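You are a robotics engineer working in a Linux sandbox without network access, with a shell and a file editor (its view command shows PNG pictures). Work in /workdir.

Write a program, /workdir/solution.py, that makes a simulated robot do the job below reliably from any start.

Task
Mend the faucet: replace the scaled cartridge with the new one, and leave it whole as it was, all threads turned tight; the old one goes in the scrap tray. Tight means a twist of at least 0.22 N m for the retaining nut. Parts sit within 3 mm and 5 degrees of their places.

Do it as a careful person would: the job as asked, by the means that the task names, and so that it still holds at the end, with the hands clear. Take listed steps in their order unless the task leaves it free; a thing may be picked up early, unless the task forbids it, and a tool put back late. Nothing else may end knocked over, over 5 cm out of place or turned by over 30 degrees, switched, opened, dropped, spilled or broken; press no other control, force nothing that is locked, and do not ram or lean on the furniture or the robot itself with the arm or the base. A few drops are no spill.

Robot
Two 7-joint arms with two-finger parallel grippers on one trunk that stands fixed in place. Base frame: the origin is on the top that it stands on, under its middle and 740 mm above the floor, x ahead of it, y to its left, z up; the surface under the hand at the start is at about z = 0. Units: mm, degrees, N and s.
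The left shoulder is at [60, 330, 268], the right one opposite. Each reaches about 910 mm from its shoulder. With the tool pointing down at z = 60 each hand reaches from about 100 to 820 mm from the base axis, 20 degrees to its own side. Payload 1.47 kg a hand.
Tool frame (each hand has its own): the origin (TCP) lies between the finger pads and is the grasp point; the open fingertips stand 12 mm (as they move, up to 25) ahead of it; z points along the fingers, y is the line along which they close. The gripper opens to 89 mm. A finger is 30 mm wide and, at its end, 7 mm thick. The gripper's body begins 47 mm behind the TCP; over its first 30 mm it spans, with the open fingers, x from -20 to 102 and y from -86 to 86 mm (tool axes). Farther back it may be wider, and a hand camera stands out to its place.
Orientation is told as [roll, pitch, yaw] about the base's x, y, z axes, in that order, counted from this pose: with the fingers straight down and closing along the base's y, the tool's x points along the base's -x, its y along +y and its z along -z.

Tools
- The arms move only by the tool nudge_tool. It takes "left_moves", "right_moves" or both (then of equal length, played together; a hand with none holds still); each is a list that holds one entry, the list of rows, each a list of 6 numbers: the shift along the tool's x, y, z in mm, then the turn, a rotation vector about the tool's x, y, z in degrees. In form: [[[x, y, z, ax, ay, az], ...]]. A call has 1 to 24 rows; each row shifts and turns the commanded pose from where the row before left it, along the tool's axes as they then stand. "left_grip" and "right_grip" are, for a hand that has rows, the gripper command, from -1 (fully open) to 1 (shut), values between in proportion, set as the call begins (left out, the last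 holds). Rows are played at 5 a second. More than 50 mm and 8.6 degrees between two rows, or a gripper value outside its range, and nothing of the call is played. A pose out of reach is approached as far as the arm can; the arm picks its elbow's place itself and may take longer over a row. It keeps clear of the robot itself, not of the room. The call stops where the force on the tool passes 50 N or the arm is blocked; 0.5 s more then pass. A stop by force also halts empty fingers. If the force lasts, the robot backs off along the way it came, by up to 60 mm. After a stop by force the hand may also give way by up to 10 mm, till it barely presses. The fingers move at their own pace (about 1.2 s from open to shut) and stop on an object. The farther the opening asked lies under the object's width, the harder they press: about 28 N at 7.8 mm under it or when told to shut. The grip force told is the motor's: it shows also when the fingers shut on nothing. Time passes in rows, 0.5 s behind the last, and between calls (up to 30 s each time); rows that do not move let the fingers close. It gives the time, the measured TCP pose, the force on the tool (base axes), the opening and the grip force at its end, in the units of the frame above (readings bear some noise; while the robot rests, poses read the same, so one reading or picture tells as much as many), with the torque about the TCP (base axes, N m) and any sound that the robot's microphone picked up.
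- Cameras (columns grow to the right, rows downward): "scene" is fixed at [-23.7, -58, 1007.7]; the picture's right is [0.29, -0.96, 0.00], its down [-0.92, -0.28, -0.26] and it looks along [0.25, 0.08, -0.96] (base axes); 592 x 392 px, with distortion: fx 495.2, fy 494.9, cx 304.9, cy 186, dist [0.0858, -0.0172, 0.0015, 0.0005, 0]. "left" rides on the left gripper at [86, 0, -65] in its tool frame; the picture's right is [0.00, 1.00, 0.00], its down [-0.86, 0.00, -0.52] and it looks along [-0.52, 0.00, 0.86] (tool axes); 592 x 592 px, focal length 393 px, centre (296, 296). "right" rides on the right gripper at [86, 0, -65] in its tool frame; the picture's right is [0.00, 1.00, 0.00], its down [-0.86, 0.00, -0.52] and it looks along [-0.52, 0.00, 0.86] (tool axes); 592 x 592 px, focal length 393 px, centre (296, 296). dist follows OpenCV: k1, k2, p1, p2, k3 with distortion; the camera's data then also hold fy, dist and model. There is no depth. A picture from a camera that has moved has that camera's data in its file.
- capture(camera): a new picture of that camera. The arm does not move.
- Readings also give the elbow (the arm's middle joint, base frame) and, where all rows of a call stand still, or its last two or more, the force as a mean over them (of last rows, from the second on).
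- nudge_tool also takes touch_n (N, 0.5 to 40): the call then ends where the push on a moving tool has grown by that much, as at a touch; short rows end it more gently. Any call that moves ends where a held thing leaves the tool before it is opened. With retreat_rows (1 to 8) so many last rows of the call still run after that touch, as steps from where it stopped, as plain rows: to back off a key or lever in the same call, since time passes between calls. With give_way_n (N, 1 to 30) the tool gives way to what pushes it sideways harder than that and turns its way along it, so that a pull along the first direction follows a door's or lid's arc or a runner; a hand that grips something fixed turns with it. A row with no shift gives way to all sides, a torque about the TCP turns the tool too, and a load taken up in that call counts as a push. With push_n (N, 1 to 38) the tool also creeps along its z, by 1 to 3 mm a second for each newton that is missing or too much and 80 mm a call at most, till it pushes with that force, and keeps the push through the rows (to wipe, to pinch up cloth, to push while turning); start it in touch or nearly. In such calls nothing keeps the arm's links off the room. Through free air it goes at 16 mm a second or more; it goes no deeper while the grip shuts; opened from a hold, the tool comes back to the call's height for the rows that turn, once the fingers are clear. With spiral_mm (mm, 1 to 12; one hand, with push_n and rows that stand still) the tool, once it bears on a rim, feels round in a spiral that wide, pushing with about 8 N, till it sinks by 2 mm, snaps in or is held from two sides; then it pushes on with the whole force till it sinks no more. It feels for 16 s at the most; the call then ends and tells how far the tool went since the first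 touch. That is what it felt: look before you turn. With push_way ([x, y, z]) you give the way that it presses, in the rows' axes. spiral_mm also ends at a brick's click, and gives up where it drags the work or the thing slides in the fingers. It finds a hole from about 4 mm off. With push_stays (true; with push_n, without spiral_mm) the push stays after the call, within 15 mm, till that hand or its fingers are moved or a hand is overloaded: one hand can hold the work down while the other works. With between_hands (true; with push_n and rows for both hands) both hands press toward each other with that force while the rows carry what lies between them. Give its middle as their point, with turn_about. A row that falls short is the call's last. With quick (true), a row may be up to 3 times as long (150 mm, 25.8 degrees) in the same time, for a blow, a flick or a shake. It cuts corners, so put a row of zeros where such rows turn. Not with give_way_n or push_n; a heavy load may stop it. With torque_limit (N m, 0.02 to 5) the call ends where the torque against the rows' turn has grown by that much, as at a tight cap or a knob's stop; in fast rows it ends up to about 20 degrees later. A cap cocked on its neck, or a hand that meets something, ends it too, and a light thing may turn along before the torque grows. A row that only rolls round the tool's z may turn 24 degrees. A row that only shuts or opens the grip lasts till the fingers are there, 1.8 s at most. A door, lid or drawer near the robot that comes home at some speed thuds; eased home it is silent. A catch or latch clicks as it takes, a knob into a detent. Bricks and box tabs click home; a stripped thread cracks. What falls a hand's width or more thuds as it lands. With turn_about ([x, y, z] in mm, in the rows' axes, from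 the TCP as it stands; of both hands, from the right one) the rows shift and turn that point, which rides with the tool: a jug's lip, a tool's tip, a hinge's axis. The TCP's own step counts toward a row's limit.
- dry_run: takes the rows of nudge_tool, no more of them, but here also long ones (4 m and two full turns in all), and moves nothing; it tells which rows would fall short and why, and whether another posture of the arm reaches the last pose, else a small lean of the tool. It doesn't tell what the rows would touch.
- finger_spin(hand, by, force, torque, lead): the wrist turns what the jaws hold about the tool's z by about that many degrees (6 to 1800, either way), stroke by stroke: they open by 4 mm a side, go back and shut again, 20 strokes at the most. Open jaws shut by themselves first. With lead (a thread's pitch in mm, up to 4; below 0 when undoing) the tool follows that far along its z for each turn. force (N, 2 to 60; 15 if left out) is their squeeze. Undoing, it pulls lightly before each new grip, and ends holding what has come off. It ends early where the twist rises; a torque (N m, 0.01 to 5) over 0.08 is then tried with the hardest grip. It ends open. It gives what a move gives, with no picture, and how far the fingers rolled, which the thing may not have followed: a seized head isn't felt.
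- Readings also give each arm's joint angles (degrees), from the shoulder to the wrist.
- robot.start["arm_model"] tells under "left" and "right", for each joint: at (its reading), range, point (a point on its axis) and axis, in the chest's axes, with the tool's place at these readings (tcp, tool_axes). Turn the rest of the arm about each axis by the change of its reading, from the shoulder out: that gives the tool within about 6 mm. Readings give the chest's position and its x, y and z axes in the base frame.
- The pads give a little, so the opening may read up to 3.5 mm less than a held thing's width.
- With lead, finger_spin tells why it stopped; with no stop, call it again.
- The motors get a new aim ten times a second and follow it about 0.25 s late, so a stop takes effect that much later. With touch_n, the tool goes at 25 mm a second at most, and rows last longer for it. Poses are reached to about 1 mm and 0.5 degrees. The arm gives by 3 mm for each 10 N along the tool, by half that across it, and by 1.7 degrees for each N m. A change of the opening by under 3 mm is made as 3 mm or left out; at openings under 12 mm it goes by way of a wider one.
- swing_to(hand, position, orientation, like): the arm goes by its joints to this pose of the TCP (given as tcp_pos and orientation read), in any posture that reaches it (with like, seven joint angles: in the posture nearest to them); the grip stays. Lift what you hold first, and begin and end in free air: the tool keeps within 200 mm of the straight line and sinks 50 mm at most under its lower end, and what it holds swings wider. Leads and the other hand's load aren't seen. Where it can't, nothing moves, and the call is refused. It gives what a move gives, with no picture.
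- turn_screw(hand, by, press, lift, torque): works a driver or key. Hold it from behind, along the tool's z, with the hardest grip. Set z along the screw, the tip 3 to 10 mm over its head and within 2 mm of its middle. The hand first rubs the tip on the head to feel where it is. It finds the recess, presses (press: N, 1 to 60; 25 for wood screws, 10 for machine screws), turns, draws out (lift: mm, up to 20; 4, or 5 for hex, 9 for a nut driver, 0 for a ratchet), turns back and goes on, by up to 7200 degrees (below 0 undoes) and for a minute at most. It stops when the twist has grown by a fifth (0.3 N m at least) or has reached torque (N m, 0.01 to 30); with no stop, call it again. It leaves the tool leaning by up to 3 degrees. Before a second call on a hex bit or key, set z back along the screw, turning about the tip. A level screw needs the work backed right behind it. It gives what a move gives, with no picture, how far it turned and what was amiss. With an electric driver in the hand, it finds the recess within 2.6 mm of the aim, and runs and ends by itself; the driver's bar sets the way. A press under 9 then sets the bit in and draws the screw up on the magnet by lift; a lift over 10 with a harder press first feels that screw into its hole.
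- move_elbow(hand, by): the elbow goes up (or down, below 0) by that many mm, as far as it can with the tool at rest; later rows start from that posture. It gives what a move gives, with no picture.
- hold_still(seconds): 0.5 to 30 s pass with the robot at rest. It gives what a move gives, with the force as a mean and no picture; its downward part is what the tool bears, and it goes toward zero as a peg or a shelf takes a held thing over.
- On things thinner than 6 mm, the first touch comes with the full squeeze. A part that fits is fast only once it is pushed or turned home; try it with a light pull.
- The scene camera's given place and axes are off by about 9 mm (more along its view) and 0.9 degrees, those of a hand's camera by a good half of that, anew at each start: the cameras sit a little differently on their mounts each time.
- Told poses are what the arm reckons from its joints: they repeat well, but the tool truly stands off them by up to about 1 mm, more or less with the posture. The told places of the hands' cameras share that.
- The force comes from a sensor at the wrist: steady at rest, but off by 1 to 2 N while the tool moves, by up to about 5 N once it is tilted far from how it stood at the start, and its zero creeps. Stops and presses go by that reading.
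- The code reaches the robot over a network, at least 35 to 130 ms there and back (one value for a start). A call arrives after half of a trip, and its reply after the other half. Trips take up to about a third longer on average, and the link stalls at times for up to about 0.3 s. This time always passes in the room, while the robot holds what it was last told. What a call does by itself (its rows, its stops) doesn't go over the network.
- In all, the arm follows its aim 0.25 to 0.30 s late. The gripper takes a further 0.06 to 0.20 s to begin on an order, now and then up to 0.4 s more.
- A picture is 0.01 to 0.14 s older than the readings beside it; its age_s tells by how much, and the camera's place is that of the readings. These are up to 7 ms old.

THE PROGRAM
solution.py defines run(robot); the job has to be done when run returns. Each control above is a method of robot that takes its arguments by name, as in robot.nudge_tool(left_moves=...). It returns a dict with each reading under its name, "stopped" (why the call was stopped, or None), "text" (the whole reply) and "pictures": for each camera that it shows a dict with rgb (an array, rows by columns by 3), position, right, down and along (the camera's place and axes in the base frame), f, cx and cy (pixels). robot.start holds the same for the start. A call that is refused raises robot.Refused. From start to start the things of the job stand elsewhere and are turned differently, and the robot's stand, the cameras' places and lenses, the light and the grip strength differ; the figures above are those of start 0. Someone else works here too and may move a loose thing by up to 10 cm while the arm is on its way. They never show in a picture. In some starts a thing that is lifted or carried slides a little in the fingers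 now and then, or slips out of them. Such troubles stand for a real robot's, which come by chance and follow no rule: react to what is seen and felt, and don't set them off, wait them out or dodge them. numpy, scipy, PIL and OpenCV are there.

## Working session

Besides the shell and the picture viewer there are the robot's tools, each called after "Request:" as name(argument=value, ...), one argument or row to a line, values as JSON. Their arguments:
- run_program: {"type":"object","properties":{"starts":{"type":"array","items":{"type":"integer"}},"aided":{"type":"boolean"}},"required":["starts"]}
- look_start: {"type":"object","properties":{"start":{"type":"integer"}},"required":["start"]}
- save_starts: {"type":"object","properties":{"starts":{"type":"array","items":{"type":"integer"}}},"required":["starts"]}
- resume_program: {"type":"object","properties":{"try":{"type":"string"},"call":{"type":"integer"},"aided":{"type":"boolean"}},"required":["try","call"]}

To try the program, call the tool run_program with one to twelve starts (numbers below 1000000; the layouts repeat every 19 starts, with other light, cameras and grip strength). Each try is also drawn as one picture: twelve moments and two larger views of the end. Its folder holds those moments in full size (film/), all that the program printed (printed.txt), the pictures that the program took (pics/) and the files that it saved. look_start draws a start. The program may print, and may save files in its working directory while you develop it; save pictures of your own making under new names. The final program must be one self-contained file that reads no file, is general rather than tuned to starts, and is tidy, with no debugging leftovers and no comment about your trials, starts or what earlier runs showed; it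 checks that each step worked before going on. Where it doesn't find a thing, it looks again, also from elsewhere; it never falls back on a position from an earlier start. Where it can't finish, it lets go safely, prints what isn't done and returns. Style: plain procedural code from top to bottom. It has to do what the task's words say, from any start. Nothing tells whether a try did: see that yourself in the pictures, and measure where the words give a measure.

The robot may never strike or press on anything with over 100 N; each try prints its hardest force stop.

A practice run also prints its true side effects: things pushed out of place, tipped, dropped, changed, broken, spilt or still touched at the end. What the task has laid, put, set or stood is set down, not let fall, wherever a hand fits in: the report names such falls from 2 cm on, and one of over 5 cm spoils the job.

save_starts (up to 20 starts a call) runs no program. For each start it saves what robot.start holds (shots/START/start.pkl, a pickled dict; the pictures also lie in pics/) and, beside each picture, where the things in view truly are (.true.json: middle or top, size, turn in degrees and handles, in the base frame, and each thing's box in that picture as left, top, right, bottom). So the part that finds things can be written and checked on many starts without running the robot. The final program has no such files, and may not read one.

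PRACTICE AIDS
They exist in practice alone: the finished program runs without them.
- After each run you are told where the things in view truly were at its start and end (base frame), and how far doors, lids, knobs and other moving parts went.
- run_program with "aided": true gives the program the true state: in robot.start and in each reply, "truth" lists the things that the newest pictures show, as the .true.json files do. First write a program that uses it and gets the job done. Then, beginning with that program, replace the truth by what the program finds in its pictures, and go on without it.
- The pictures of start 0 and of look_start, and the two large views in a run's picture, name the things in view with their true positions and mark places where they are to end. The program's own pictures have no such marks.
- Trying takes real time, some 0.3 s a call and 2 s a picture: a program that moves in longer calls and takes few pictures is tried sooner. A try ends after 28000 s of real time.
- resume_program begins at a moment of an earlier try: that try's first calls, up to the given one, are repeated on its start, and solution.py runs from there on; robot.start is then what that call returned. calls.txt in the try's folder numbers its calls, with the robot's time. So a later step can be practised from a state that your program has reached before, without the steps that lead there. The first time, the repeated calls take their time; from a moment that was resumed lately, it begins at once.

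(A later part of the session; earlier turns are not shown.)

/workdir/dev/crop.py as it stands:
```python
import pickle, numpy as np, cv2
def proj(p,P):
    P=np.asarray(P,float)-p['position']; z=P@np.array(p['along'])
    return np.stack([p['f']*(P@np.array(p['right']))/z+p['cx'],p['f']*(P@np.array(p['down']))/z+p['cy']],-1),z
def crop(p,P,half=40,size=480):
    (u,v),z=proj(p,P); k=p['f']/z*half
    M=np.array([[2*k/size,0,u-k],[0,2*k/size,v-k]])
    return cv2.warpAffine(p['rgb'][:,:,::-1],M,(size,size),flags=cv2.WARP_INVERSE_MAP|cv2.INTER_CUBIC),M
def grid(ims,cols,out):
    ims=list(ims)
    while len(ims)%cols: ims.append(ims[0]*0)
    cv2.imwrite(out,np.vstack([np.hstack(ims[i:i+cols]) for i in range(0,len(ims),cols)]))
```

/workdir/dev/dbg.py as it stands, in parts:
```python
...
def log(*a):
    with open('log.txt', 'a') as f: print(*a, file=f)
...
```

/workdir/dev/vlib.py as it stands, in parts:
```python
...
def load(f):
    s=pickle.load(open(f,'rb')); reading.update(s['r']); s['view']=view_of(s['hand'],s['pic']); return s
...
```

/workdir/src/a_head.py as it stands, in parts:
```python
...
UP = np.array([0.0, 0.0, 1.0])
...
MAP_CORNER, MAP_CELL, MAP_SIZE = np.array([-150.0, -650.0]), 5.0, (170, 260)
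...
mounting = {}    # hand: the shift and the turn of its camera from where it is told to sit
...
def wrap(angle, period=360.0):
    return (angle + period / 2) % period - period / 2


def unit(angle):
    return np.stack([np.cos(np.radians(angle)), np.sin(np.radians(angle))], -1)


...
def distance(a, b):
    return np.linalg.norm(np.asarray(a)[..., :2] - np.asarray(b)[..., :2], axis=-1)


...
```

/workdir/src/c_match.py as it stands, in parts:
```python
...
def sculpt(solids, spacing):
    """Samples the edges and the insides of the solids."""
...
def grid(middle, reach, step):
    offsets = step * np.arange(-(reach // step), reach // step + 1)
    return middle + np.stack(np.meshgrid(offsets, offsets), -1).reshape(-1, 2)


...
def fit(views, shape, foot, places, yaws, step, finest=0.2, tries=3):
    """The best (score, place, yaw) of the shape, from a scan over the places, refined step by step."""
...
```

View /tmp/v.png

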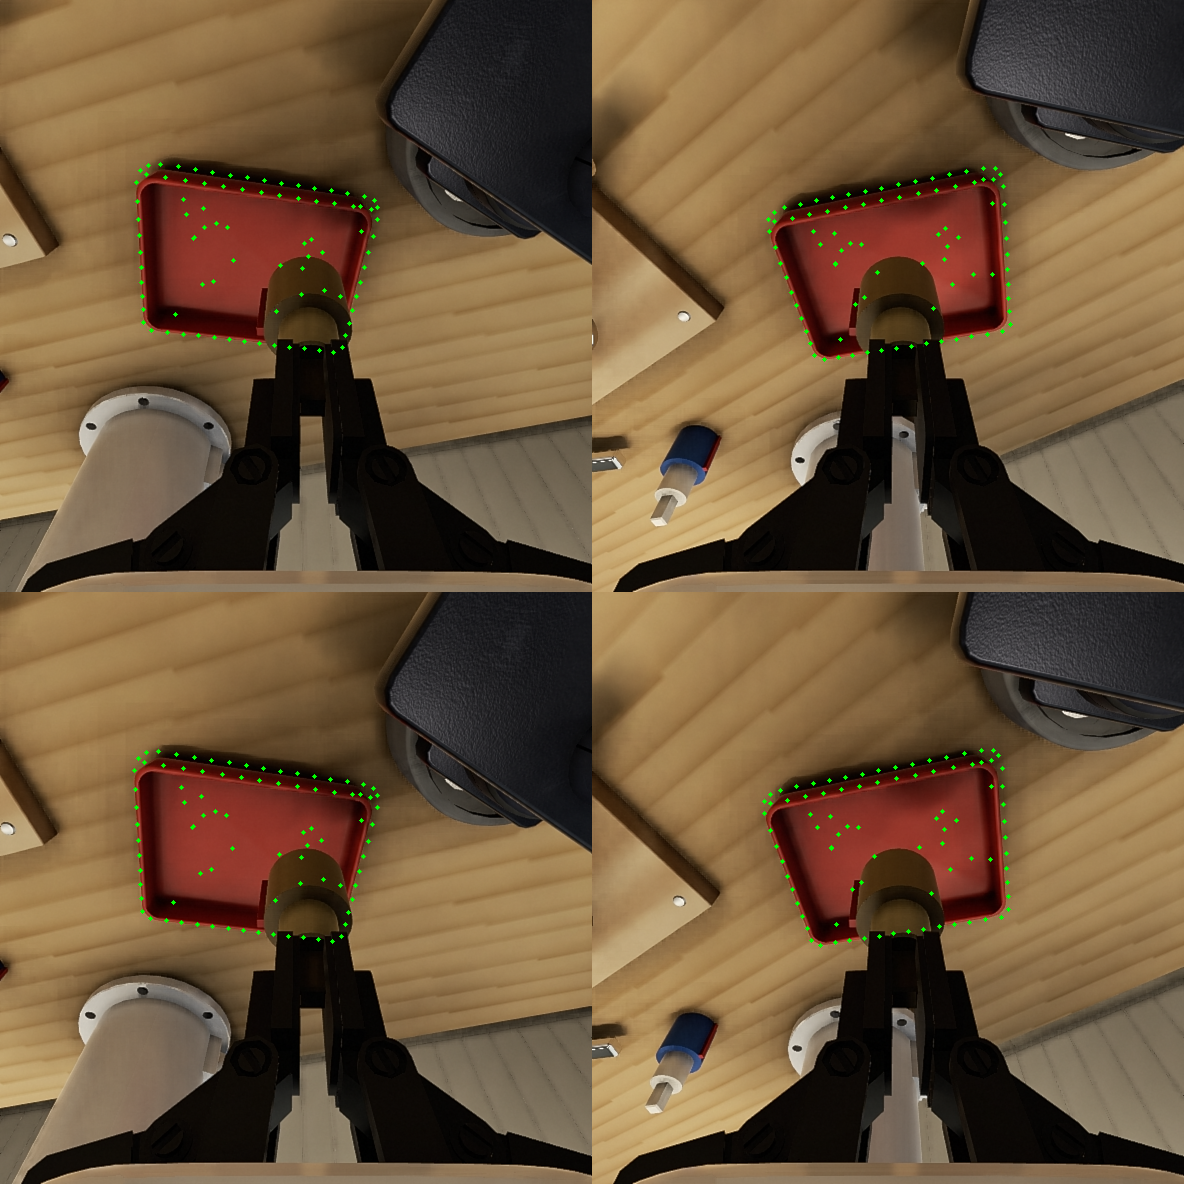

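```bash
cd /workdir; cat > /tmp/a.py <<'E'
exec(open('/workdir/dev/vlib.py').read())
import json
S=set()
for f in glob.glob('shots/*/pics/*.true.json'):
    T=json.load(open(f)); T=T if isinstance(T,list) else T.get('things',T)
    for o in T:
        if isinstance(o,dict) and o['name']=='scrap tray': S.add(str(o['size']))
print(S)
cases=[]
for d in sorted(glob.glob('runs/029_start*')):
    tr=None
    for f in sorted(glob.glob(d+'/p*.pkl')):
        s=pickle.load(open(f,'rb'))
        for o in s['truth'] or []:
            if o['name']=='scrap tray': tr=o
        if 'into_tray' in f: cases.append((f,tr))
print(cases[0][1])
pickle.dump(cases,open('/tmp/traycases.pkl','wb'))
V=[]
for f,tr in cases:
    s=load(f); V.append((s['view'],s['mounting'],np.array(tr['centre'][:2]),tr['yaw']))
def rbox(l,w,r,zs,n=4):
    return np.array([(*(np.array([sx*(l-r),sy*(w-r)])+r*unit(a)*[sx,sy]),z) for sx in(-1,1) for sy in (-1,1) for a in np.linspace(0,90,n) for z in zs])
for l,w,r,h in [(65,50,0.01,25),(63,48,8,25),(62,47,8,25),(61,46,8,25),(60,45,8,25),(65,50,8,25),(63,48,8,22),(63,48,8,28),(62,47,0.01,25)]:
    sh=sculpt([(rbox(l,w,r,(0,h)),'red')],10); out=[]
    for v,m,p,y in V:
        mounting.update(m)
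        sc,pp,yy=fit([v],sh,0,grid(p,130,10),range(0,180,12),10,finest=1)
        out.append((sc,distance(pp,p),abs(wrap(yy-y,180))))
    out=np.array(out); print(l,w,r,h,out.mean(0).round(2),out.max(0).round(1),out[:,0].min().round(2))
E
python3 /tmp/a.py
```

```text
{'[130.0, 100.0, 25.0]'}
{'name': 'scrap tray', 'centre': [290.0, -281.0, 13.0], 'size': [130.0, 100.0, 25.0], 'yaw': -76.0, 'tilt': 0, 'foot_top_z': [0.0, 25.0]}
65 50 0.01 25 [0.48 3.07 1.25] [0.6 5.8 4.2] 0.44
63 48 8 25 [0.61 1.72 0.38] [0.7 3.8 1. ] 0.56
62 47 8 25 [0.63 1.39 0.32] [0.7 2.3 0.5] 0.56
61 46 8 25 [0.56 2.53 0.43] [0.6 4.  1. ] 0.5
60 45 8 25 [0.54 4.66 0.43] [0.6 6.9 1. ] 0.47
65 50 8 25 [0.52 2.91 0.8 ] [0.6 5.4 3.5] 0.47
63 48 8 22 [0.63 1.65 0.38] [0.7 2.7 1.2] 0.56
63 48 8 28 [0.56 2.05 0.45] [0.6 3.8 1.2] 0.51
62 47 0.01 25 [0.6  1.43 0.45] [0.7 2.6 1.2] 0.55
```

```bash
cd /workdir; grep -n "grasp False" -B14 -A32 runs/029_start159/log.txt | cut -c1-250 | head -70
```

```text
281-   >> hardest press of base, trunk or arm so far: 66 N
282-   >> stops so far: 1
283-231 t360 grasp/ease_to/glide r [186.0, 175.7, 36.2] o [0.1, -0.1, -99.5] F [0.0, 0.0, 0.9] Tz 0.01 w 52.8 q [41, 32, 36, 115, -28, 41, 15] {'touch_n': 8}
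284-   >> hardest press of base, trunk or arm so far: 66 N
285-   >> stops so far: 1
286-232 t362 take/grasp/set_jaws r [186.0, 175.7, 36.3] o [0.1, 0.0, -99.5] F [0.0, -0.4, 0.6] Tz 0.0 w 0.0 q [41, 32, 36, 115, -28, 41, 15] {'grip': 1.0}
287-   >> hardest press of base, trunk or arm so far: 66 N
288-   >> stops so far: 1
289-233 t364 take/grasp/set_jaws r [186.0, 175.7, 36.2] o [0.1, 0.0, -99.5] F [-0.1, -0.2, 0.7] Tz 0.0 w 52.8 q [41, 32, 36, 115, -28, 41, 15] {'grip': -0.19}
290-   >> hardest press of base, trunk or arm so far: 66 N
291-   >> stops so far: 1
292-234 t365 take/grasp r [186.2, 175.3, 87.0] o [0.1, 0.0, -99.5] F [0.0, -0.2, 0.5] Tz 0.0 w 52.8 q [38, 26, 40, 114, -23, 47, 11] 
293-   >> hardest press of base, trunk or arm so far: 66 N
294-   >> stops so far: 1
295:   ## grasp False [('nut', [186.6, 175.3], -39, 0.0, 0)]   cpu 0.0
296-237 t367 search/views_round/travel r [203.7, 240.9, 210.7] o [0.2, 0.2, -105.1] F [0.1, -0.3, 0.4] Tz 0.0 w 88.8 q [44, 29, 40, 88, -19, 70, 13] {'grip': -1.0}
297-   >> hardest press of base, trunk or arm so far: 66 N
298-   >> stops so far: 1
299-238    snap 20 views_round [('cartridge', [213.0, -138.0], 46.0, -24.0, 0), ('retaining nut', [255.0, 189.0], 0.0, -65.0, 0), ('dome cover', [80.0, 101.0], 0.0, -1.0, 0), ('faucet lever', [187.0, 70.0], 0.0, 59.0, 0)]
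300-239    dry e/hover_over/search/views_round/in_reach right hand would fall short: row 5, 6, 7, 8, 9, 10, 11, 12 (row 5: the arm would meet the other arm; short by 7.0 mm and 6.0 degrees; no clear posture
301-241    dry ake/hover_over/search/views_round/travel right hand would fall short: row 8, 13, 14, 15, 16 (row 8: the arm would meet the other arm; short by 10.0 mm and 6.0 degrees; no clear posture reache
302-243 t373 search/views_round/travel r [212.3, -9.1, 210.1] o [0.0, 0.2, -34.1] F [0.2, -0.2, 0.4] Tz 0.01 w 88.8 q [47, -22, 15, 140, 6, 60, -87] {'grip': -1.0}
303-   >> hardest press of base, trunk or arm so far: 66 N
304-   >> stops so far: 1
305-244 t375 search/views_round/travel r [121.4, 191.9, 210.2] o [0.2, 0.2, -15.1] F [0.2, -0.3, 0.4] Tz 0.01 w 88.8 q [56, 12, 28, 106, -6, 62, -76] {'grip': -1.0}
306-   >> hardest press of base, trunk or arm so far: 66 N
307-   >> stops so far: 1
308-245    snap 21 views_round [('cartridge', [213.0, -138.0], 46.0, -24.0, 0), ('retaining nut', [255.0, 189.0], 0.0, -65.0, 0), ('dome cover', [80.0, 101.0], 0.0, -1.0, 0), ('faucet lever', [187.0, 70.0], 0.0, 59.0, 0)]
309-246    dry e/hover_over/search/views_round/in_reach right hand would fall short: row 1, 2, 3, 4, 5, 6, 7, 8, 9, 10, 11, 12, 13 (row 1: the arm would meet the other arm; short by 5.0 mm and 7.0 degrees; 
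310-249 t377 search/views_round/travel r [121.7, 191.5, 210.3] o [0.2, 0.2, -15.9] F [0.3, -0.4, 0.4] Tz 0.01 w 88.8 q [56, 12, 28, 106, -6, 62, -76] {'grip': -1.0}
311-   >> right hand out of reach, approached as far as the arm can: row 2 (row 2: the arm would meet the other arm; short by 4.0 mm and 6.0 degrees)
312-   >> hardest press of base, trunk or arm so far: 66 N
313-   >> stops so far: 1
314-250 t378 search/views_round/travel r [121.8, 191.5, 210.3] o [0.2, 0.2, -15.9] F [0.1, -0.5, 0.6] Tz 0.01 w 88.8 q [56, 12, 28, 106, -6, 62, -76] {'grip': -1.0}
315-   >> right hand out of reach, approached as far as the arm can: row 2 (row 2: the arm would meet the other arm; short by 5.0 mm and 7.0 degrees)
316-   >> hardest press of base, trunk or arm so far: 66 N
317-   >> stops so far: 1
318-251    dry e/hover_over/search/views_round/in_reach right hand would fall short: row 1, 2, 3, 4, 5, 6, 7, 8, 9, 10, 11, 12, 13, 14 (row 1: the arm would meet the other arm; short by 5.0 mm and 8.0 degre
319-253    dry ake/hover_over/search/views_round/travel right hand would fall short: row 1, 2, 3 (row 1: the arm would meet the other arm; short by 5.0 mm and 7.0 degrees; another posture of the arm reaches
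320-255 t384 search/views_round/travel r [259.1, -110.6, 210.9] o [0.0, 0.1, -156.5] F [0.1, -0.3, 0.5] Tz 0.0 w 88.8 q [15, -39, 28, 149, 18, 66, 7] {'grip': -1.0}
321-   >> hardest press of base, trunk or arm so far: 66 N
322-   >> stops so far: 1
323-256 t388 search/views_round/travel r [234.4, 127.3, 210.3] o [-0.1, 0.1, 134.8] F [0.2, -0.3, 0.2] Tz 0.01 w 88.8 q [-36, -27, 95, 113, 29, 67, 92] {'grip': -1.0}
324-   >> hardest press of base, trunk or arm so far: 66 N
325-   >> stops so far: 1
326-257    snap 22 views_round [('cartridge', [213.0, -138.0], 46.0, -24.0, 0), ('retaining nut', [255.0, 189.0], 0.0, -65.0, 0), ('dome cover', [80.0, 101.0], 0.0, -1.0, 0), ('faucet lever', [187.0, 70.0], 0.0, 59.0, 0)]
327-   ## best_score 0.73    cpu 0.0
```

```bash
cd /workdir; grep -n "out of reach" -B1 runs/028_start*/log.txt | grep -v "^--" | cut -c11-255 | sed 's/hand out of reach, approached as far as the arm can//; s/log.txt//; s/ F \[[^]]*\] Tz [-0-9.]*//' | awk 'NR%2==1{a=$0;next}{print a; sub(/^[^>]*>>/,"      >>"); print}' | head -90
```

```text
tart136/-100-110 t200 search/views_round/travel r [228.0, -468.6, 234.8] o [-179.6, 71.1, 9.8] w 88.7 q [-129, 4, 12, 168, 55, 112, -173] {'grip': -1.0}
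      >> right : row 2 (row 2: the arm would meet the robot's body; short by 4.0 mm and 6.0 degrees)
tart137/-273-292 t340 take/lift r [273.5, 109.6, 200.9] o [0.7, 69.1, 162.4] w 32.0 q [-61, -24, 147, 113, -53, 79, 131] 
      >> right : row 1 (row 1: the arm would meet the other arm; short by 29.0 mm and 1.0 degrees)
tart137/-275-293 t341 take/lift r [273.5, 109.5, 200.8] o [0.8, 69.1, 162.5] w 32.0 q [-61, -24, 147, 113, -53, 79, 131] 
      >> right : row 1 (row 1: the arm would meet the other arm; short by 32.0 mm and 1.0 degrees)
tart143/-201-223 t367 take/grasp/settle r [216.3, -439.8, 81.1] o [0.4, 0.4, 104.9] w 54.9 q [-49, -53, 23, 181, 23, 51, 25] 
      >> right : row 1 (row 1: the arm would meet the robot's body; short by 6.0 mm and 2.0 degrees)
tart143/-203-224 t368 take/grasp/settle r [216.2, -439.6, 81.1] o [0.3, 0.3, 105.0] w 54.9 q [-49, -53, 23, 181, 23, 52, 25] 
      >> right : row 1 (row 1: the arm would meet the robot's body; short by 6.0 mm and 1.0 degrees)
tart144/-420-474 t757 set_aside/stand/travel l [192.8, 115.5, 311.3] o [0.2, 59.7, 97.7] w 34.7 q [64, -115, -41, 181, -23, 57, -18] 
      >> left : row 12 (row 12: joint 2, 4 at its end (1 is at the shoulder); short by 5.0 mm and 0.0 degrees)
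tart144/-422-475 t758 set_aside/stand/travel l [191.9, 114.8, 311.3] o [0.1, 59.8, 97.8] w 34.7 q [64, -115, -41, 181, -23, 57, -18] 
      >> left : row 1 (row 1: joint 2, 4 at its end (1 is at the shoulder); short by 4.0 mm and 0.0 degrees)
tart144/-447-482 t766 let_go_safely/bear_down l [195.8, 114.0, 294.4] o [0.5, 56.5, 99.1] w 34.7 q [63, -113, -41, 181, -24, 57, -17] {'push_n': 5}
      >> left : row 5 (row 5: joint 2, 4 at its end (1 is at the shoulder); short by 0.0 mm and 0.0 degrees)
```

```bash
cd /workdir; for f in runs/02[4-9]_start*/log.txt; do n=$(grep -n -m1 "hardest press" $f); [ -n "$n" ] && echo $f $n $(grep "hardest press" $f | tail -1); done; grep -n -m1 "hardest press" -B22 -A14 runs/029_start159/log.txt | cut -c1-250
```

```text
runs/028_start135/log.txt 74: >> hardest press of base, trunk or arm so far: 58 N >> hardest press of base, trunk or arm so far: 82 N
runs/028_start139/log.txt 399: >> hardest press of base, trunk or arm so far: 43 N >> hardest press of base, trunk or arm so far: 49 N
runs/028_start140/log.txt 307: >> hardest press of base, trunk or arm so far: 40 N >> hardest press of base, trunk or arm so far: 42 N
runs/028_start142/log.txt 107: >> hardest press of base, trunk or arm so far: 52 N >> hardest press of base, trunk or arm so far: 57 N
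runs/028_start144/log.txt 426: >> hardest press of base, trunk or arm so far: 80 N >> hardest press of base, trunk or arm so far: 80 N
runs/029_start159/log.txt 168: >> hardest press of base, trunk or arm so far: 66 N >> hardest press of base, trunk or arm so far: 66 N
146-   ## best_score 0.4    cpu 0.0
147-   ## find_tray True  {'leaflet': ([361.0, -94.5], 30.0), 'faucet': ([215.3, -139.4], 335.5), 'tray': ([375.6, -356.9], 150.0)}  cpu 0.1
148-159 t241 into_tray/stand/travel r [375.7, -356.7, 108.2] o [0.1, 0.2, 179.9] F [0.4, 0.1, 0.2] Tz 0.01 w 8.8 q [11, -19, -17, 157, -8, 41, 1] 
149-160 t243 into_tray/stand/bear_down r [375.4, -356.6, 96.5] o [0.1, 0.1, 179.8] F [0.1, -0.2, 0.4] Tz 0.01 w 8.8 q [11, -17, -17, 158, -8, 38, 1] {'push_n': 4}
150-161 t245 into_tray/stand/bear_down r [375.7, -356.6, 86.9] o [0.1, 0.2, 179.9] F [-0.1, 0.0, 0.4] Tz 0.0 w 8.8 q [11, -15, -17, 158, -8, 36, 1] {'push_n': 4}
151-162 t247 into_tray/stand/bear_down r [376.7, -356.7, 85.7] o [0.1, 0.2, 179.8] F [-0.2, 0.0, 3.6] Tz 0.0 w 8.8 q [11, -15, -17, 158, -8, 35, 1] {'push_n': 4}
152-163 t248 stand/release/set_jaws r [376.2, -356.9, 84.8] o [-0.3, 0.2, 179.9] F [0.4, -0.1, 3.2] Tz 0.01 w 30.0 q [12, -15, -18, 158, -7, 35, 0] {'grip': 0.33}
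153-164 t250 into_tray/stand/release r [375.0, -356.5, 133.7] o [-0.3, 0.1, 179.8] F [-0.2, -0.1, 0.1] Tz -0.01 w 30.0 q [11, -23, -16, 155, -8, 47, 1] 
154-167 t254 search/views_round/travel r [164.9, -48.6, 210.4] o [0.0, 0.0, -180.0] F [0.0, 0.3, 0.4] Tz 0.0 w 88.8 q [38, -37, 27, 149, 17, 66, 53] {'grip': -1.0}
155-168    snap 14 views_round [('cartridge', [96.0, -53.0], 0.0, 73.0, 0), ('dome cover', [80.0, 101.0], 0.0, -1.0, 0), ('faucet lever', [187.0, 70.0], 0.0, 59.0, 0)]
156-171 t258 search/views_round/travel r [117.1, -83.0, 218.2] o [0.3, 31.1, -60.0] F [0.2, -0.2, 0.7] Tz 0.01 w 88.8 q [76, -69, -21, 172, 6, 56, -56] {'grip': -1.0}
157-172    snap 15 views_round [('cartridge', [96.0, -53.0], 0.0, 73.0, 0), ('retaining nut', [186.0, 176.0], 0.0, -70.0, 0), ('dome cover', [80.0, 101.0], 0.0, -1.0, 0), ('faucet lever', [187.0, 70.0], 0.0, 59.0, 0)]
158-173    dry e/hover_over/search/views_round/in_reach left hand would fall short: row 10, 11, 12, 13 (row 10: the arm would meet the other arm; short by 20.0 mm and 4.0 degrees; another posture of the arm
159-174    dry e/hover_over/search/views_round/in_reach left hand would fall short: row 19, 20, 21, 22 (row 19: the arm would meet the other arm; short by 31.0 mm and 3.0 degrees; another posture of the arm
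160-175    dry e/hover_over/search/views_round/in_reach left hand would fall short: row 12, 13, 14, 15 (row 12: the arm would meet the other arm; short by 36.0 mm and 8.0 degrees; another posture of the arm
161-176    dry e/hover_over/search/views_round/in_reach left hand would fall short: row 20, 21, 22, 23 (row 20: the arm would meet the other arm; short by 31.0 mm and 3.0 degrees; another posture of the arm
162-179 t261 views_round/retire/travel r [259.8, -110.3, 450.3] o [-0.1, 0.0, -89.3] F [0.4, 0.0, 0.6] Tz -0.01 w 88.8 q [67, -30, -12, 107, -6, 102, -35] 
163-180 t262 search/views_round/retire r [259.8, -110.3, 450.1] o [-0.1, 0.0, -89.2] F [0.1, 0.2, 0.4] Tz -0.01 w 88.8 q [67, -30, -12, 107, -6, 102, -35] 
164-181 t265 search/views_round/retire r [272.5, -478.3, 599.2] o [-0.3, 0.2, -171.9] F [0.1, -0.6, 0.5] Tz 0.01 w 88.8 q [39, -24, -36, 63, -20, 135, -17] 
165-182 t267 search/views_round/retire r [273.8, -477.9, 599.7] o [0.0, 0.0, -171.9] F [0.1, -0.1, 0.3] Tz 0.0 w 88.8 q [-32, -15, -1, 64, 0, 130, -42] 
166-184 t273 search/views_round/travel l [134.6, 0.5, 253.2] o [0.0, 27.3, 72.7] F [-0.3, -0.4, 0.0] Tz 0.01 w 88.8 q [89, -47, -19, 158, 1, 44, -34] {'grip': -1.0}
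167-   >> the left forearm leant on something, up to 67 N
168:   >> hardest press of base, trunk or arm so far: 66 N
169-   >> stops so far: 1
170-   >> stopped in row 20 (left hand): the arm was blocked (forearm on something outside); the commanded pose is now the measured one
171-185 t274 search/views_round/travel l [117.0, -14.7, 217.7] o [0.1, 31.1, 60.1] F [0.1, -0.6, 0.0] Tz -0.02 w 88.8 q [98, -43, -29, 161, 4, 36, -50] {'grip': -1.0}
172-   >> hardest press of base, trunk or arm so far: 66 N
173-   >> stops so far: 1
174-186    snap 16 views_round [('cartridge', [96.0, -53.0], 0.0, 73.0, 0), ('retaining nut', [186.0, 176.0], 0.0, -70.0, 0), ('dome cover', [80.0, 101.0], 0.0, -1.0, 0), ('faucet lever', [187.0, 70.0], 0.0, 59.0, 0)]
175-   ## best_score 0.54    cpu 0.0
176-   ## find True [('new cartridge', [97.3, -51.5], 514, 0.0, 0)]   cpu 3.2
177-   ## find_key True [('new cartridge', [97.3, -51.5], 252, 0.0, 0)]   cpu 0.1
178-188 t280 choose_grip/retire/travel l [259.4, 110.3, 449.7] o [0.0, 0.2, 92.9] F [-0.3, -0.6, -0.1] Tz 0.0 w 88.8 q [78, -32, -18, 107, -9, 103, -26] 
179-   >> hardest press of base, trunk or arm so far: 66 N
180-   >> stops so far: 1
181-189 t281 hover_over/choose_grip/retire l [259.4, 110.1, 449.7] o [-0.1, 0.2, 92.9] F [-0.3, -0.6, -0.1] Tz 0.0 w 88.8 q [78, -32, -18, 107, -9, 103, -26] 
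182-   >> hardest press of base, trunk or arm so far: 66 N
```

```bash
cd /workdir; grep -h ">>" runs/028_start*/log.txt runs/029_start*/log.txt| sed 's/[0-9.]\+/N/g' | cut -c1-130 | sort | uniq -c | sort -rn | head -30
```

```text
    988    >> stops so far: N
    941    >> hardest press of base, trunk or arm so far: N N
     46    >> heard: pop
     35    >> the left wrist leant on something, up to N N
     28    >> the left forearm leant on something, up to N N
     22    >> heard: snap
     19    >> heard: thud
     18    >> stopped in row N (right hand): the held thing left the tool; the commanded pose is now the measured one
     18    >> stopped in row N (left hand): the arm was blocked; the commanded pose is now the measured one
     16    >> stopped in row N (left hand): the arm was blocked (forearm on something outside); the commanded pose is now the measured one
     15    >> stopped in row N (left hand): the arm was blocked (hand on something outside); the commanded pose is now the measured one
     10    >> left hand out of reach, approached as far as the arm can: row N (row N: the arm would meet the robot's body; short by N mm a
      7    >> stopped in row N (right hand): the torque grew by the amount asked; the commanded pose is now the measured one
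      7    >> stopped in row N (right hand): it sank and bears again, or is held from two sides; the commanded pose is now the measured on
      6    >> the right forearm leant on something, up to N N
      5    >> stopped in row N (right hand): the arm was blocked (forearm on something outside); the commanded pose is now the measured on
      4    >> stopped in row N (left hand): the torque grew by the amount asked; the commanded pose is now the measured one
      4    >> stopped in row N (left hand): the held thing left the tool; the commanded pose is now the measured one
      4    >> right hand out of reach, approached as far as the arm can: row N (row N: the arm would meet the other arm; short by N mm and
      3    >> the right tool went since the first touch: [-N, -N, -N]
      3    >> right hand out of reach, approached as far as the arm can: row N (row N: the arm would meet the robot's body; short by N mm 
      3    >> left hand out of reach, approached as far as the arm can: row N (row N: joint N, N at its end (N is at the shoulder); short 
      2    >> the right tool went since the first touch: [N, -N, -N]
      2    >> the right tool went since the first touch: [-N, N, -N]
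      2    >> stopped in row N (left hand): the force on the tool changed by as much as was asked; the commanded pose now lies on the row'
      1    >> the left tool went since the first touch: [-N, N, -N]
      1    >> stopped in row N (right hand): the arm was blocked (arm near the robot's body); the commanded pose is now the measured one
      1    >> stopped in row N (left hand): it sank and bears again, or is held from two sides; the commanded pose is now the measured one
      1    >> heard: thud, thud
```

```bash
cd /workdir; for f in runs/028_start*/log.txt; do grep -B1 "leant on\|arm was blocked" $f | grep -v "^--\|hardest\|stops so" | sed 's/; the commanded.*//; s/ F \[[^]]*\] Tz [-0-9.]*//' | cut -c1-170 | head -8 | sed "s/^/${f:14:3} /"; done; python3 - <<'E'
import pickle
s=pickle.load(open('/workdir/shots/0/start.pkl','rb'))
import numpy as np
print(s['arm_model']['left'])
E
```

```text
135 87 t140 search/overview/travel r [260.2, -110.4, 448.1] o [0.8, 30.9, -122.9] w 88.8 q [77, -59, -14, 133, -19, 74, 9] 
135    >> the right forearm leant on something, up to 59 N
135    >> stopped in row 4 (right hand): the arm was blocked (forearm on something outside)
135 88 t144 search/overview/travel r [260.9, -110.4, 448.0] o [0.8, 30.7, -115.8] w 88.8 q [77, -59, -16, 132, -15, 74, 0] 
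135    >> the right forearm leant on something, up to 82 N
135    >> stopped in row 7 (right hand): the arm was blocked (forearm on something outside)
136    >> stopped in row 2 (right hand): the arm was blocked (arm near the robot's body)
139 457 t772 pass_over/travel l [311.1, 117.9, 369.0] o [-1.6, 59.7, 118.8] w 43.8 q [68, -84, -36, 167, -38, 34, 1] {'grip': 0.03}
139    >> the left forearm leant on something, up to 32 N
139 458 t773 pass_over/glide l [310.4, 118.7, 366.6] o [-1.5, 59.2, 118.8] w 43.8 q [68, -84, -36, 167, -37, 35, 1] 
139    >> the left forearm leant on something, up to 43 N
139    >> stopped in row 2 (left hand): the arm was blocked (forearm on something outside)
139 459 t774 pass_over/glide l [309.8, 119.0, 364.9] o [-1.5, 58.8, 118.7] w 43.8 q [68, -84, -36, 167, -37, 35, 1] 
139    >> the left forearm leant on something, up to 32 N
139    >> stopped in row 2 (left hand): the arm was blocked (forearm on something outside)
140 356 t535 search/overview/travel l [259.8, 109.5, 448.3] o [-0.1, 30.9, 114.4] w 88.7 q [76, -59, -16, 132, -14, 74, -1] 
140    >> the left forearm leant on something, up to 40 N
140    >> stopped in row 6 (left hand): the arm was blocked (forearm on something outside)
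140 357 t538 search/overview/travel l [259.7, 110.2, 449.2] o [-0.3, 30.8, 106.7] w 88.7 q [75, -58, -18, 131, -10, 74, -11] 
140    >> the left forearm leant on something, up to 42 N
140    >> stopped in row 9 (left hand): the arm was blocked (forearm on something outside)
142 118 t232 take/lift r [246.4, 90.5, 110.7] o [0.3, 70.6, -91.6] w 46.8 q [76, 43, -30, 150, -38, -90, 10] 
142    >> the right forearm leant on something, up to 38 N
142    >> stopped in row 3 (right hand): the arm was blocked (forearm on something outside)
142 119 t233 take/lift r [249.9, 91.5, 112.7] o [1.8, 71.1, -90.3] w 46.8 q [74, 42, -29, 150, -39, -90, 9] 
142    >> the right forearm leant on something, up to 53 N
142    >> stopped in row 1 (right hand): the arm was blocked (forearm on something outside)
142 121 t235 retire/travel r [252.5, 97.6, 121.5] o [5.2, 72.0, -86.8] w 46.8 q [49, 36, -5, 151, -41, -79, -4] 
142    >> the right forearm leant on something, up to 58 N
144 477 t759 retire/travel l [194.9, 113.8, 314.2] o [0.3, 55.9, 98.6] w 34.7 q [69, -109, -36, 178, -23, 56, -14] 
144    >> the left forearm leant on something, up to 97 N
144    >> stopped in row 4 (left hand): the arm was blocked (forearm on something outside)
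144 478 t760 retire/travel l [196.6, 115.4, 317.2] o [1.4, 56.5, 99.8] w 34.7 q [69, -109, -36, 177, -23, 56, -14] 
144    >> the left forearm leant on something, up to 97 N
144    >> stopped in row 4 (left hand): the arm was blocked (forearm on something outside)
144 479 t762 retire l [195.8, 114.8, 318.3] o [0.5, 56.5, 99.1] w 34.7 q [69, -110, -35, 177, -23, 56, -14] 
144    >> the left forearm leant on something, up to 60 N
{'at': [53.34, -23.71, -16.62, 118.07, -6.66, 84.8, -141.38], 'range': [[-175.0, 175.0], [-116.0, 118.0], [-175.0, 175.0], [-3.0, 181.0], [-175.0, 175.0], [-95.0, 178.0], [-175.0, 175.0]], 'point': [[60.0, 330.0, 0.0], [60.0, 330.0, 0.0], [-10.4, 424.5, 268.3], [29.2, 396.6, 288.5], [306.6, 186.1, 334.1], [306.6, 186.1, 334.1], [365.9, 138.7, 237.1]], 'axis': [[0.0, 0.0, -1.0], [0.8022, 0.597, 0.0], [0.2401, -0.3226, -0.9156], [0.6123, 0.7822, -0.1151], [-0.7776, 0.6221, 0.0908], [0.6248, 0.7808, 0.0005], [-0.0002, -0.0005, 1.0]], 'slides': [False, False, False, False, False, False, False], 'tcp': [366.0, 138.7, 87.3], 'tool_axes': [[-1.0, 0.0008, -0.0002], [0.0008, 1.0, 0.0005], [0.0002, 0.0005, -1.0]]}
```

View /workdir/runs/029_start159/film.png

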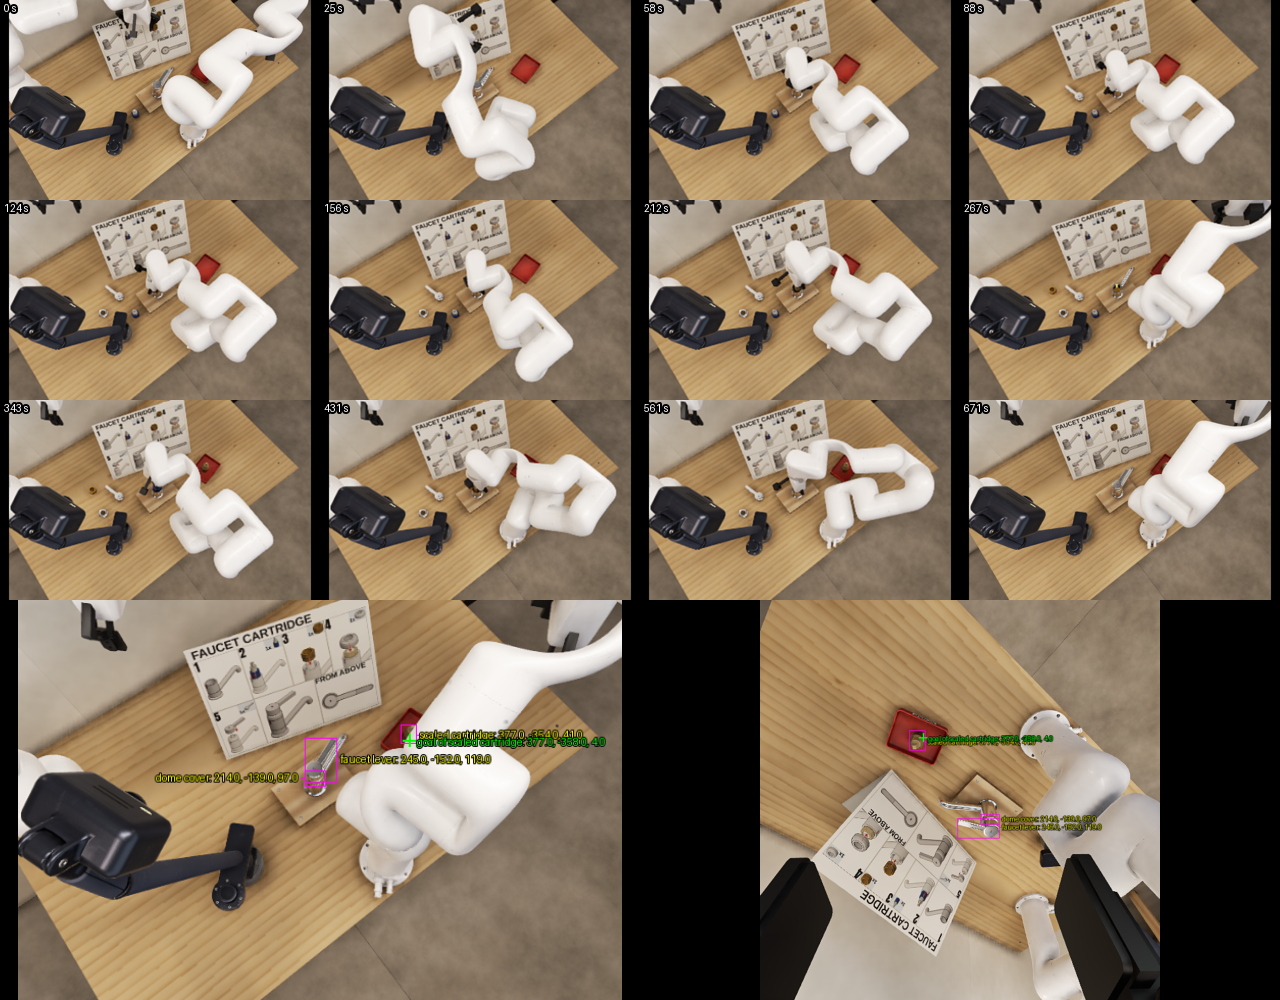

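```bash
cd /workdir; cat > dev/fk.py <<'E'
exec(open('/workdir/dev/vlib.py').read())
import re,ast
AM=pickle.load(open('/workdir/shots/0/start.pkl','rb'))['arm_model']
def fk(hand,q):
    m=AM[hand]; P=np.array(m['point']+[m['tcp']],float); A=np.array(m['axis'],float)
    for j in range(7):
        R=Rotation.from_rotvec(A[j]*(q[j]-m['at'][j]),degrees=True).as_matrix()
        P[j+1:]=(P[j+1:]-P[j])@R.T+P[j]; A[j+1:]=A[j+1:]@R.T
    return P+[0,0,267.8],A
def states(d):
    L=open(d+'/log.txt').read().split('\n')
    for i,l in enumerate(L):
        m=re.match(r'(\d+) t\d+ (\S+) ([lr]) (\[.*?\]) o (\[.*?\]).* q (\[.*?\])',l)
        if m: yield int(m[1]),m[2],{'l':'left','r':'right'}[m[3]],np.array(ast.literal_eval(m[4])),ast.literal_eval(m[6]),(L[i+1] if 'leant' in L[i+1] else '')
def wall_of(d):
    s=pickle.load(open(sorted(glob.glob(d+'/p*.pkl'))[-1],'rb')); r=s['room']
    n=45*round(wrap(r['faucet'][1]+70)/45); rows,cols=np.nonzero(r['bare']>12)
    dep=(MAP_CORNER+MAP_CELL*np.c_[cols,rows])@unit(n)
    return n,r['faucet'][0]@unit(n),np.percentile(dep,[99,99.9,100])+12
def swivel(hand,P):
    u=P[4]-P[1]; u/=np.linalg.norm(u); v=UP-u*u[2]; v/=np.linalg.norm(v); w=np.cross(u,v); e=P[3]-P[1]
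    return np.degrees(np.arctan2(e@w,e@v))
E
cat > /tmp/a.py <<'E'
exec(open('/workdir/dev/fk.py').read())
for d in sorted(glob.glob('runs/029_start*')+glob.glob('runs/028_start*')):
    n,f,e=wall_of(d); best=[]; hit=[]
    for k,st,h,p,q,le in states(d):
        P,A=fk(h,q); x=P[3,:2]@unit(n)-f
        best.append((round(x),k,st[-28:],h[0],round(swivel(h,P))))
        if le: hit.append((round(x),round(P[4,:2]@unit(n)-f),round(swivel(h,P)),le.split()[3][:2]))
    print(d[5:],int(d[-3:])%19,n,round(f),(e-f).round(),max(best),hit[:3])
E
python3 /tmp/a.py
```

```text
028_start134 1 0 204 [453. 478. 488.] (-49, 55, 'take/lift/set_jaws', 'l', -1) []
028_start135 2 -45 52 [490. 501. 504.] (355, 89, 'retire', 'r', 47) [(353, 255, 42, 'fo'), (355, 268, 47, 'fo')]
028_start136 3 45 54 [478. 485. 499.] (242, 4, 'survey/overview', 'l', -4) []
028_start137 4 0 253 [429. 439. 439.] (3, 213, 'stand/release/set_jaws', 'r', 31) []
028_start138 5 0 203 [464. 479. 489.] (-4, 162, 'search/overview/retire', 'r', 81) []
028_start139 6 45 53 [479. 493. 493.] (364, 479, 'let_go_safely/retire', 'l', -70) [(364, 318, -72, 'fo'), (364, 318, -72, 'fo'), (364, 318, -72, 'fo')]
028_start140 7 45 53 [486. 497. 497.] (352, 356, 'search/overview/travel', 'l', -47) [(352, 270, -47, 'fo'), (348, 283, -48, 'fo')]
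028_start141 8 45 52 [479. 486. 486.] (225, 16, 'survey/overview/retire', 'l', 1) []
028_start142 9 45 54 [485. 492. 499.] (342, 1180, 'pass_over/glide', 'l', -83) [(-31, 9, -23, 'fo'), (-31, 10, -22, 'fo'), (-30, 6, -3, 'fo')]
028_start143 10 45 53 [479. 486. 486.] (225, 16, 'survey/overview/retire', 'l', 1) []
028_start144 11 45 54 [489. 496. 496.] (372, 480, 'retire', 'l', -101) [(368, 295, -97, 'fo'), (368, 300, -99, 'fo'), (367, 299, -101, 'fo')]
028_start145 12 0 204 [453. 483. 488.] (10, 635, 'pass_over/glide', 'l', -85) []
029_start146 13 0 254 [418. 438. 438.] (-16, 452, 'take/grasp/set_jaws', 'r', 22) []
029_start147 14 45 52 [487. 494. 494.] (226, 16, 'survey/overview/retire', 'l', 1) []
029_start148 15 45 54 [485. 492. 492.] (223, 16, 'survey/overview/retire', 'l', 1) []
029_start149 16 0 254 [403. 433. 438.] (-79, 364, 'take/grasp/set_jaws', 'l', -5) []
029_start150 17 45 54 [488. 495. 495.] (223, 16, 'survey/overview/retire', 'l', 1) []
029_start151 18 0 254 [413. 438. 438.] (-69, 166, 'stand/release/set_jaws', 'l', -15) []
029_start152 0 0 204 [468. 488. 488.] (-22, 172, 'into_tray/stand/bear_down', 'l', -16) []
029_start153 1 0 202 [455. 490. 490.] (74, 190, 'take/lift', 'l', -51) []
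029_start154 2 -45 53 [479. 486. 493.] (245, 19, 'survey/overview/travel', 'r', 15) []
029_start155 3 45 53 [479. 489. 489.] (222, 4, 'survey/overview', 'l', 0) []
029_start156 4 0 253 [424. 439. 439.] (50, 210, 'take/grasp/set_jaws', 'r', 46) []
029_start159 7 45 54 [489. 496. 499.] (370, 185, 'search/views_round/travel', 'l', -24) [(360, 170, -20, 'fo')]
```

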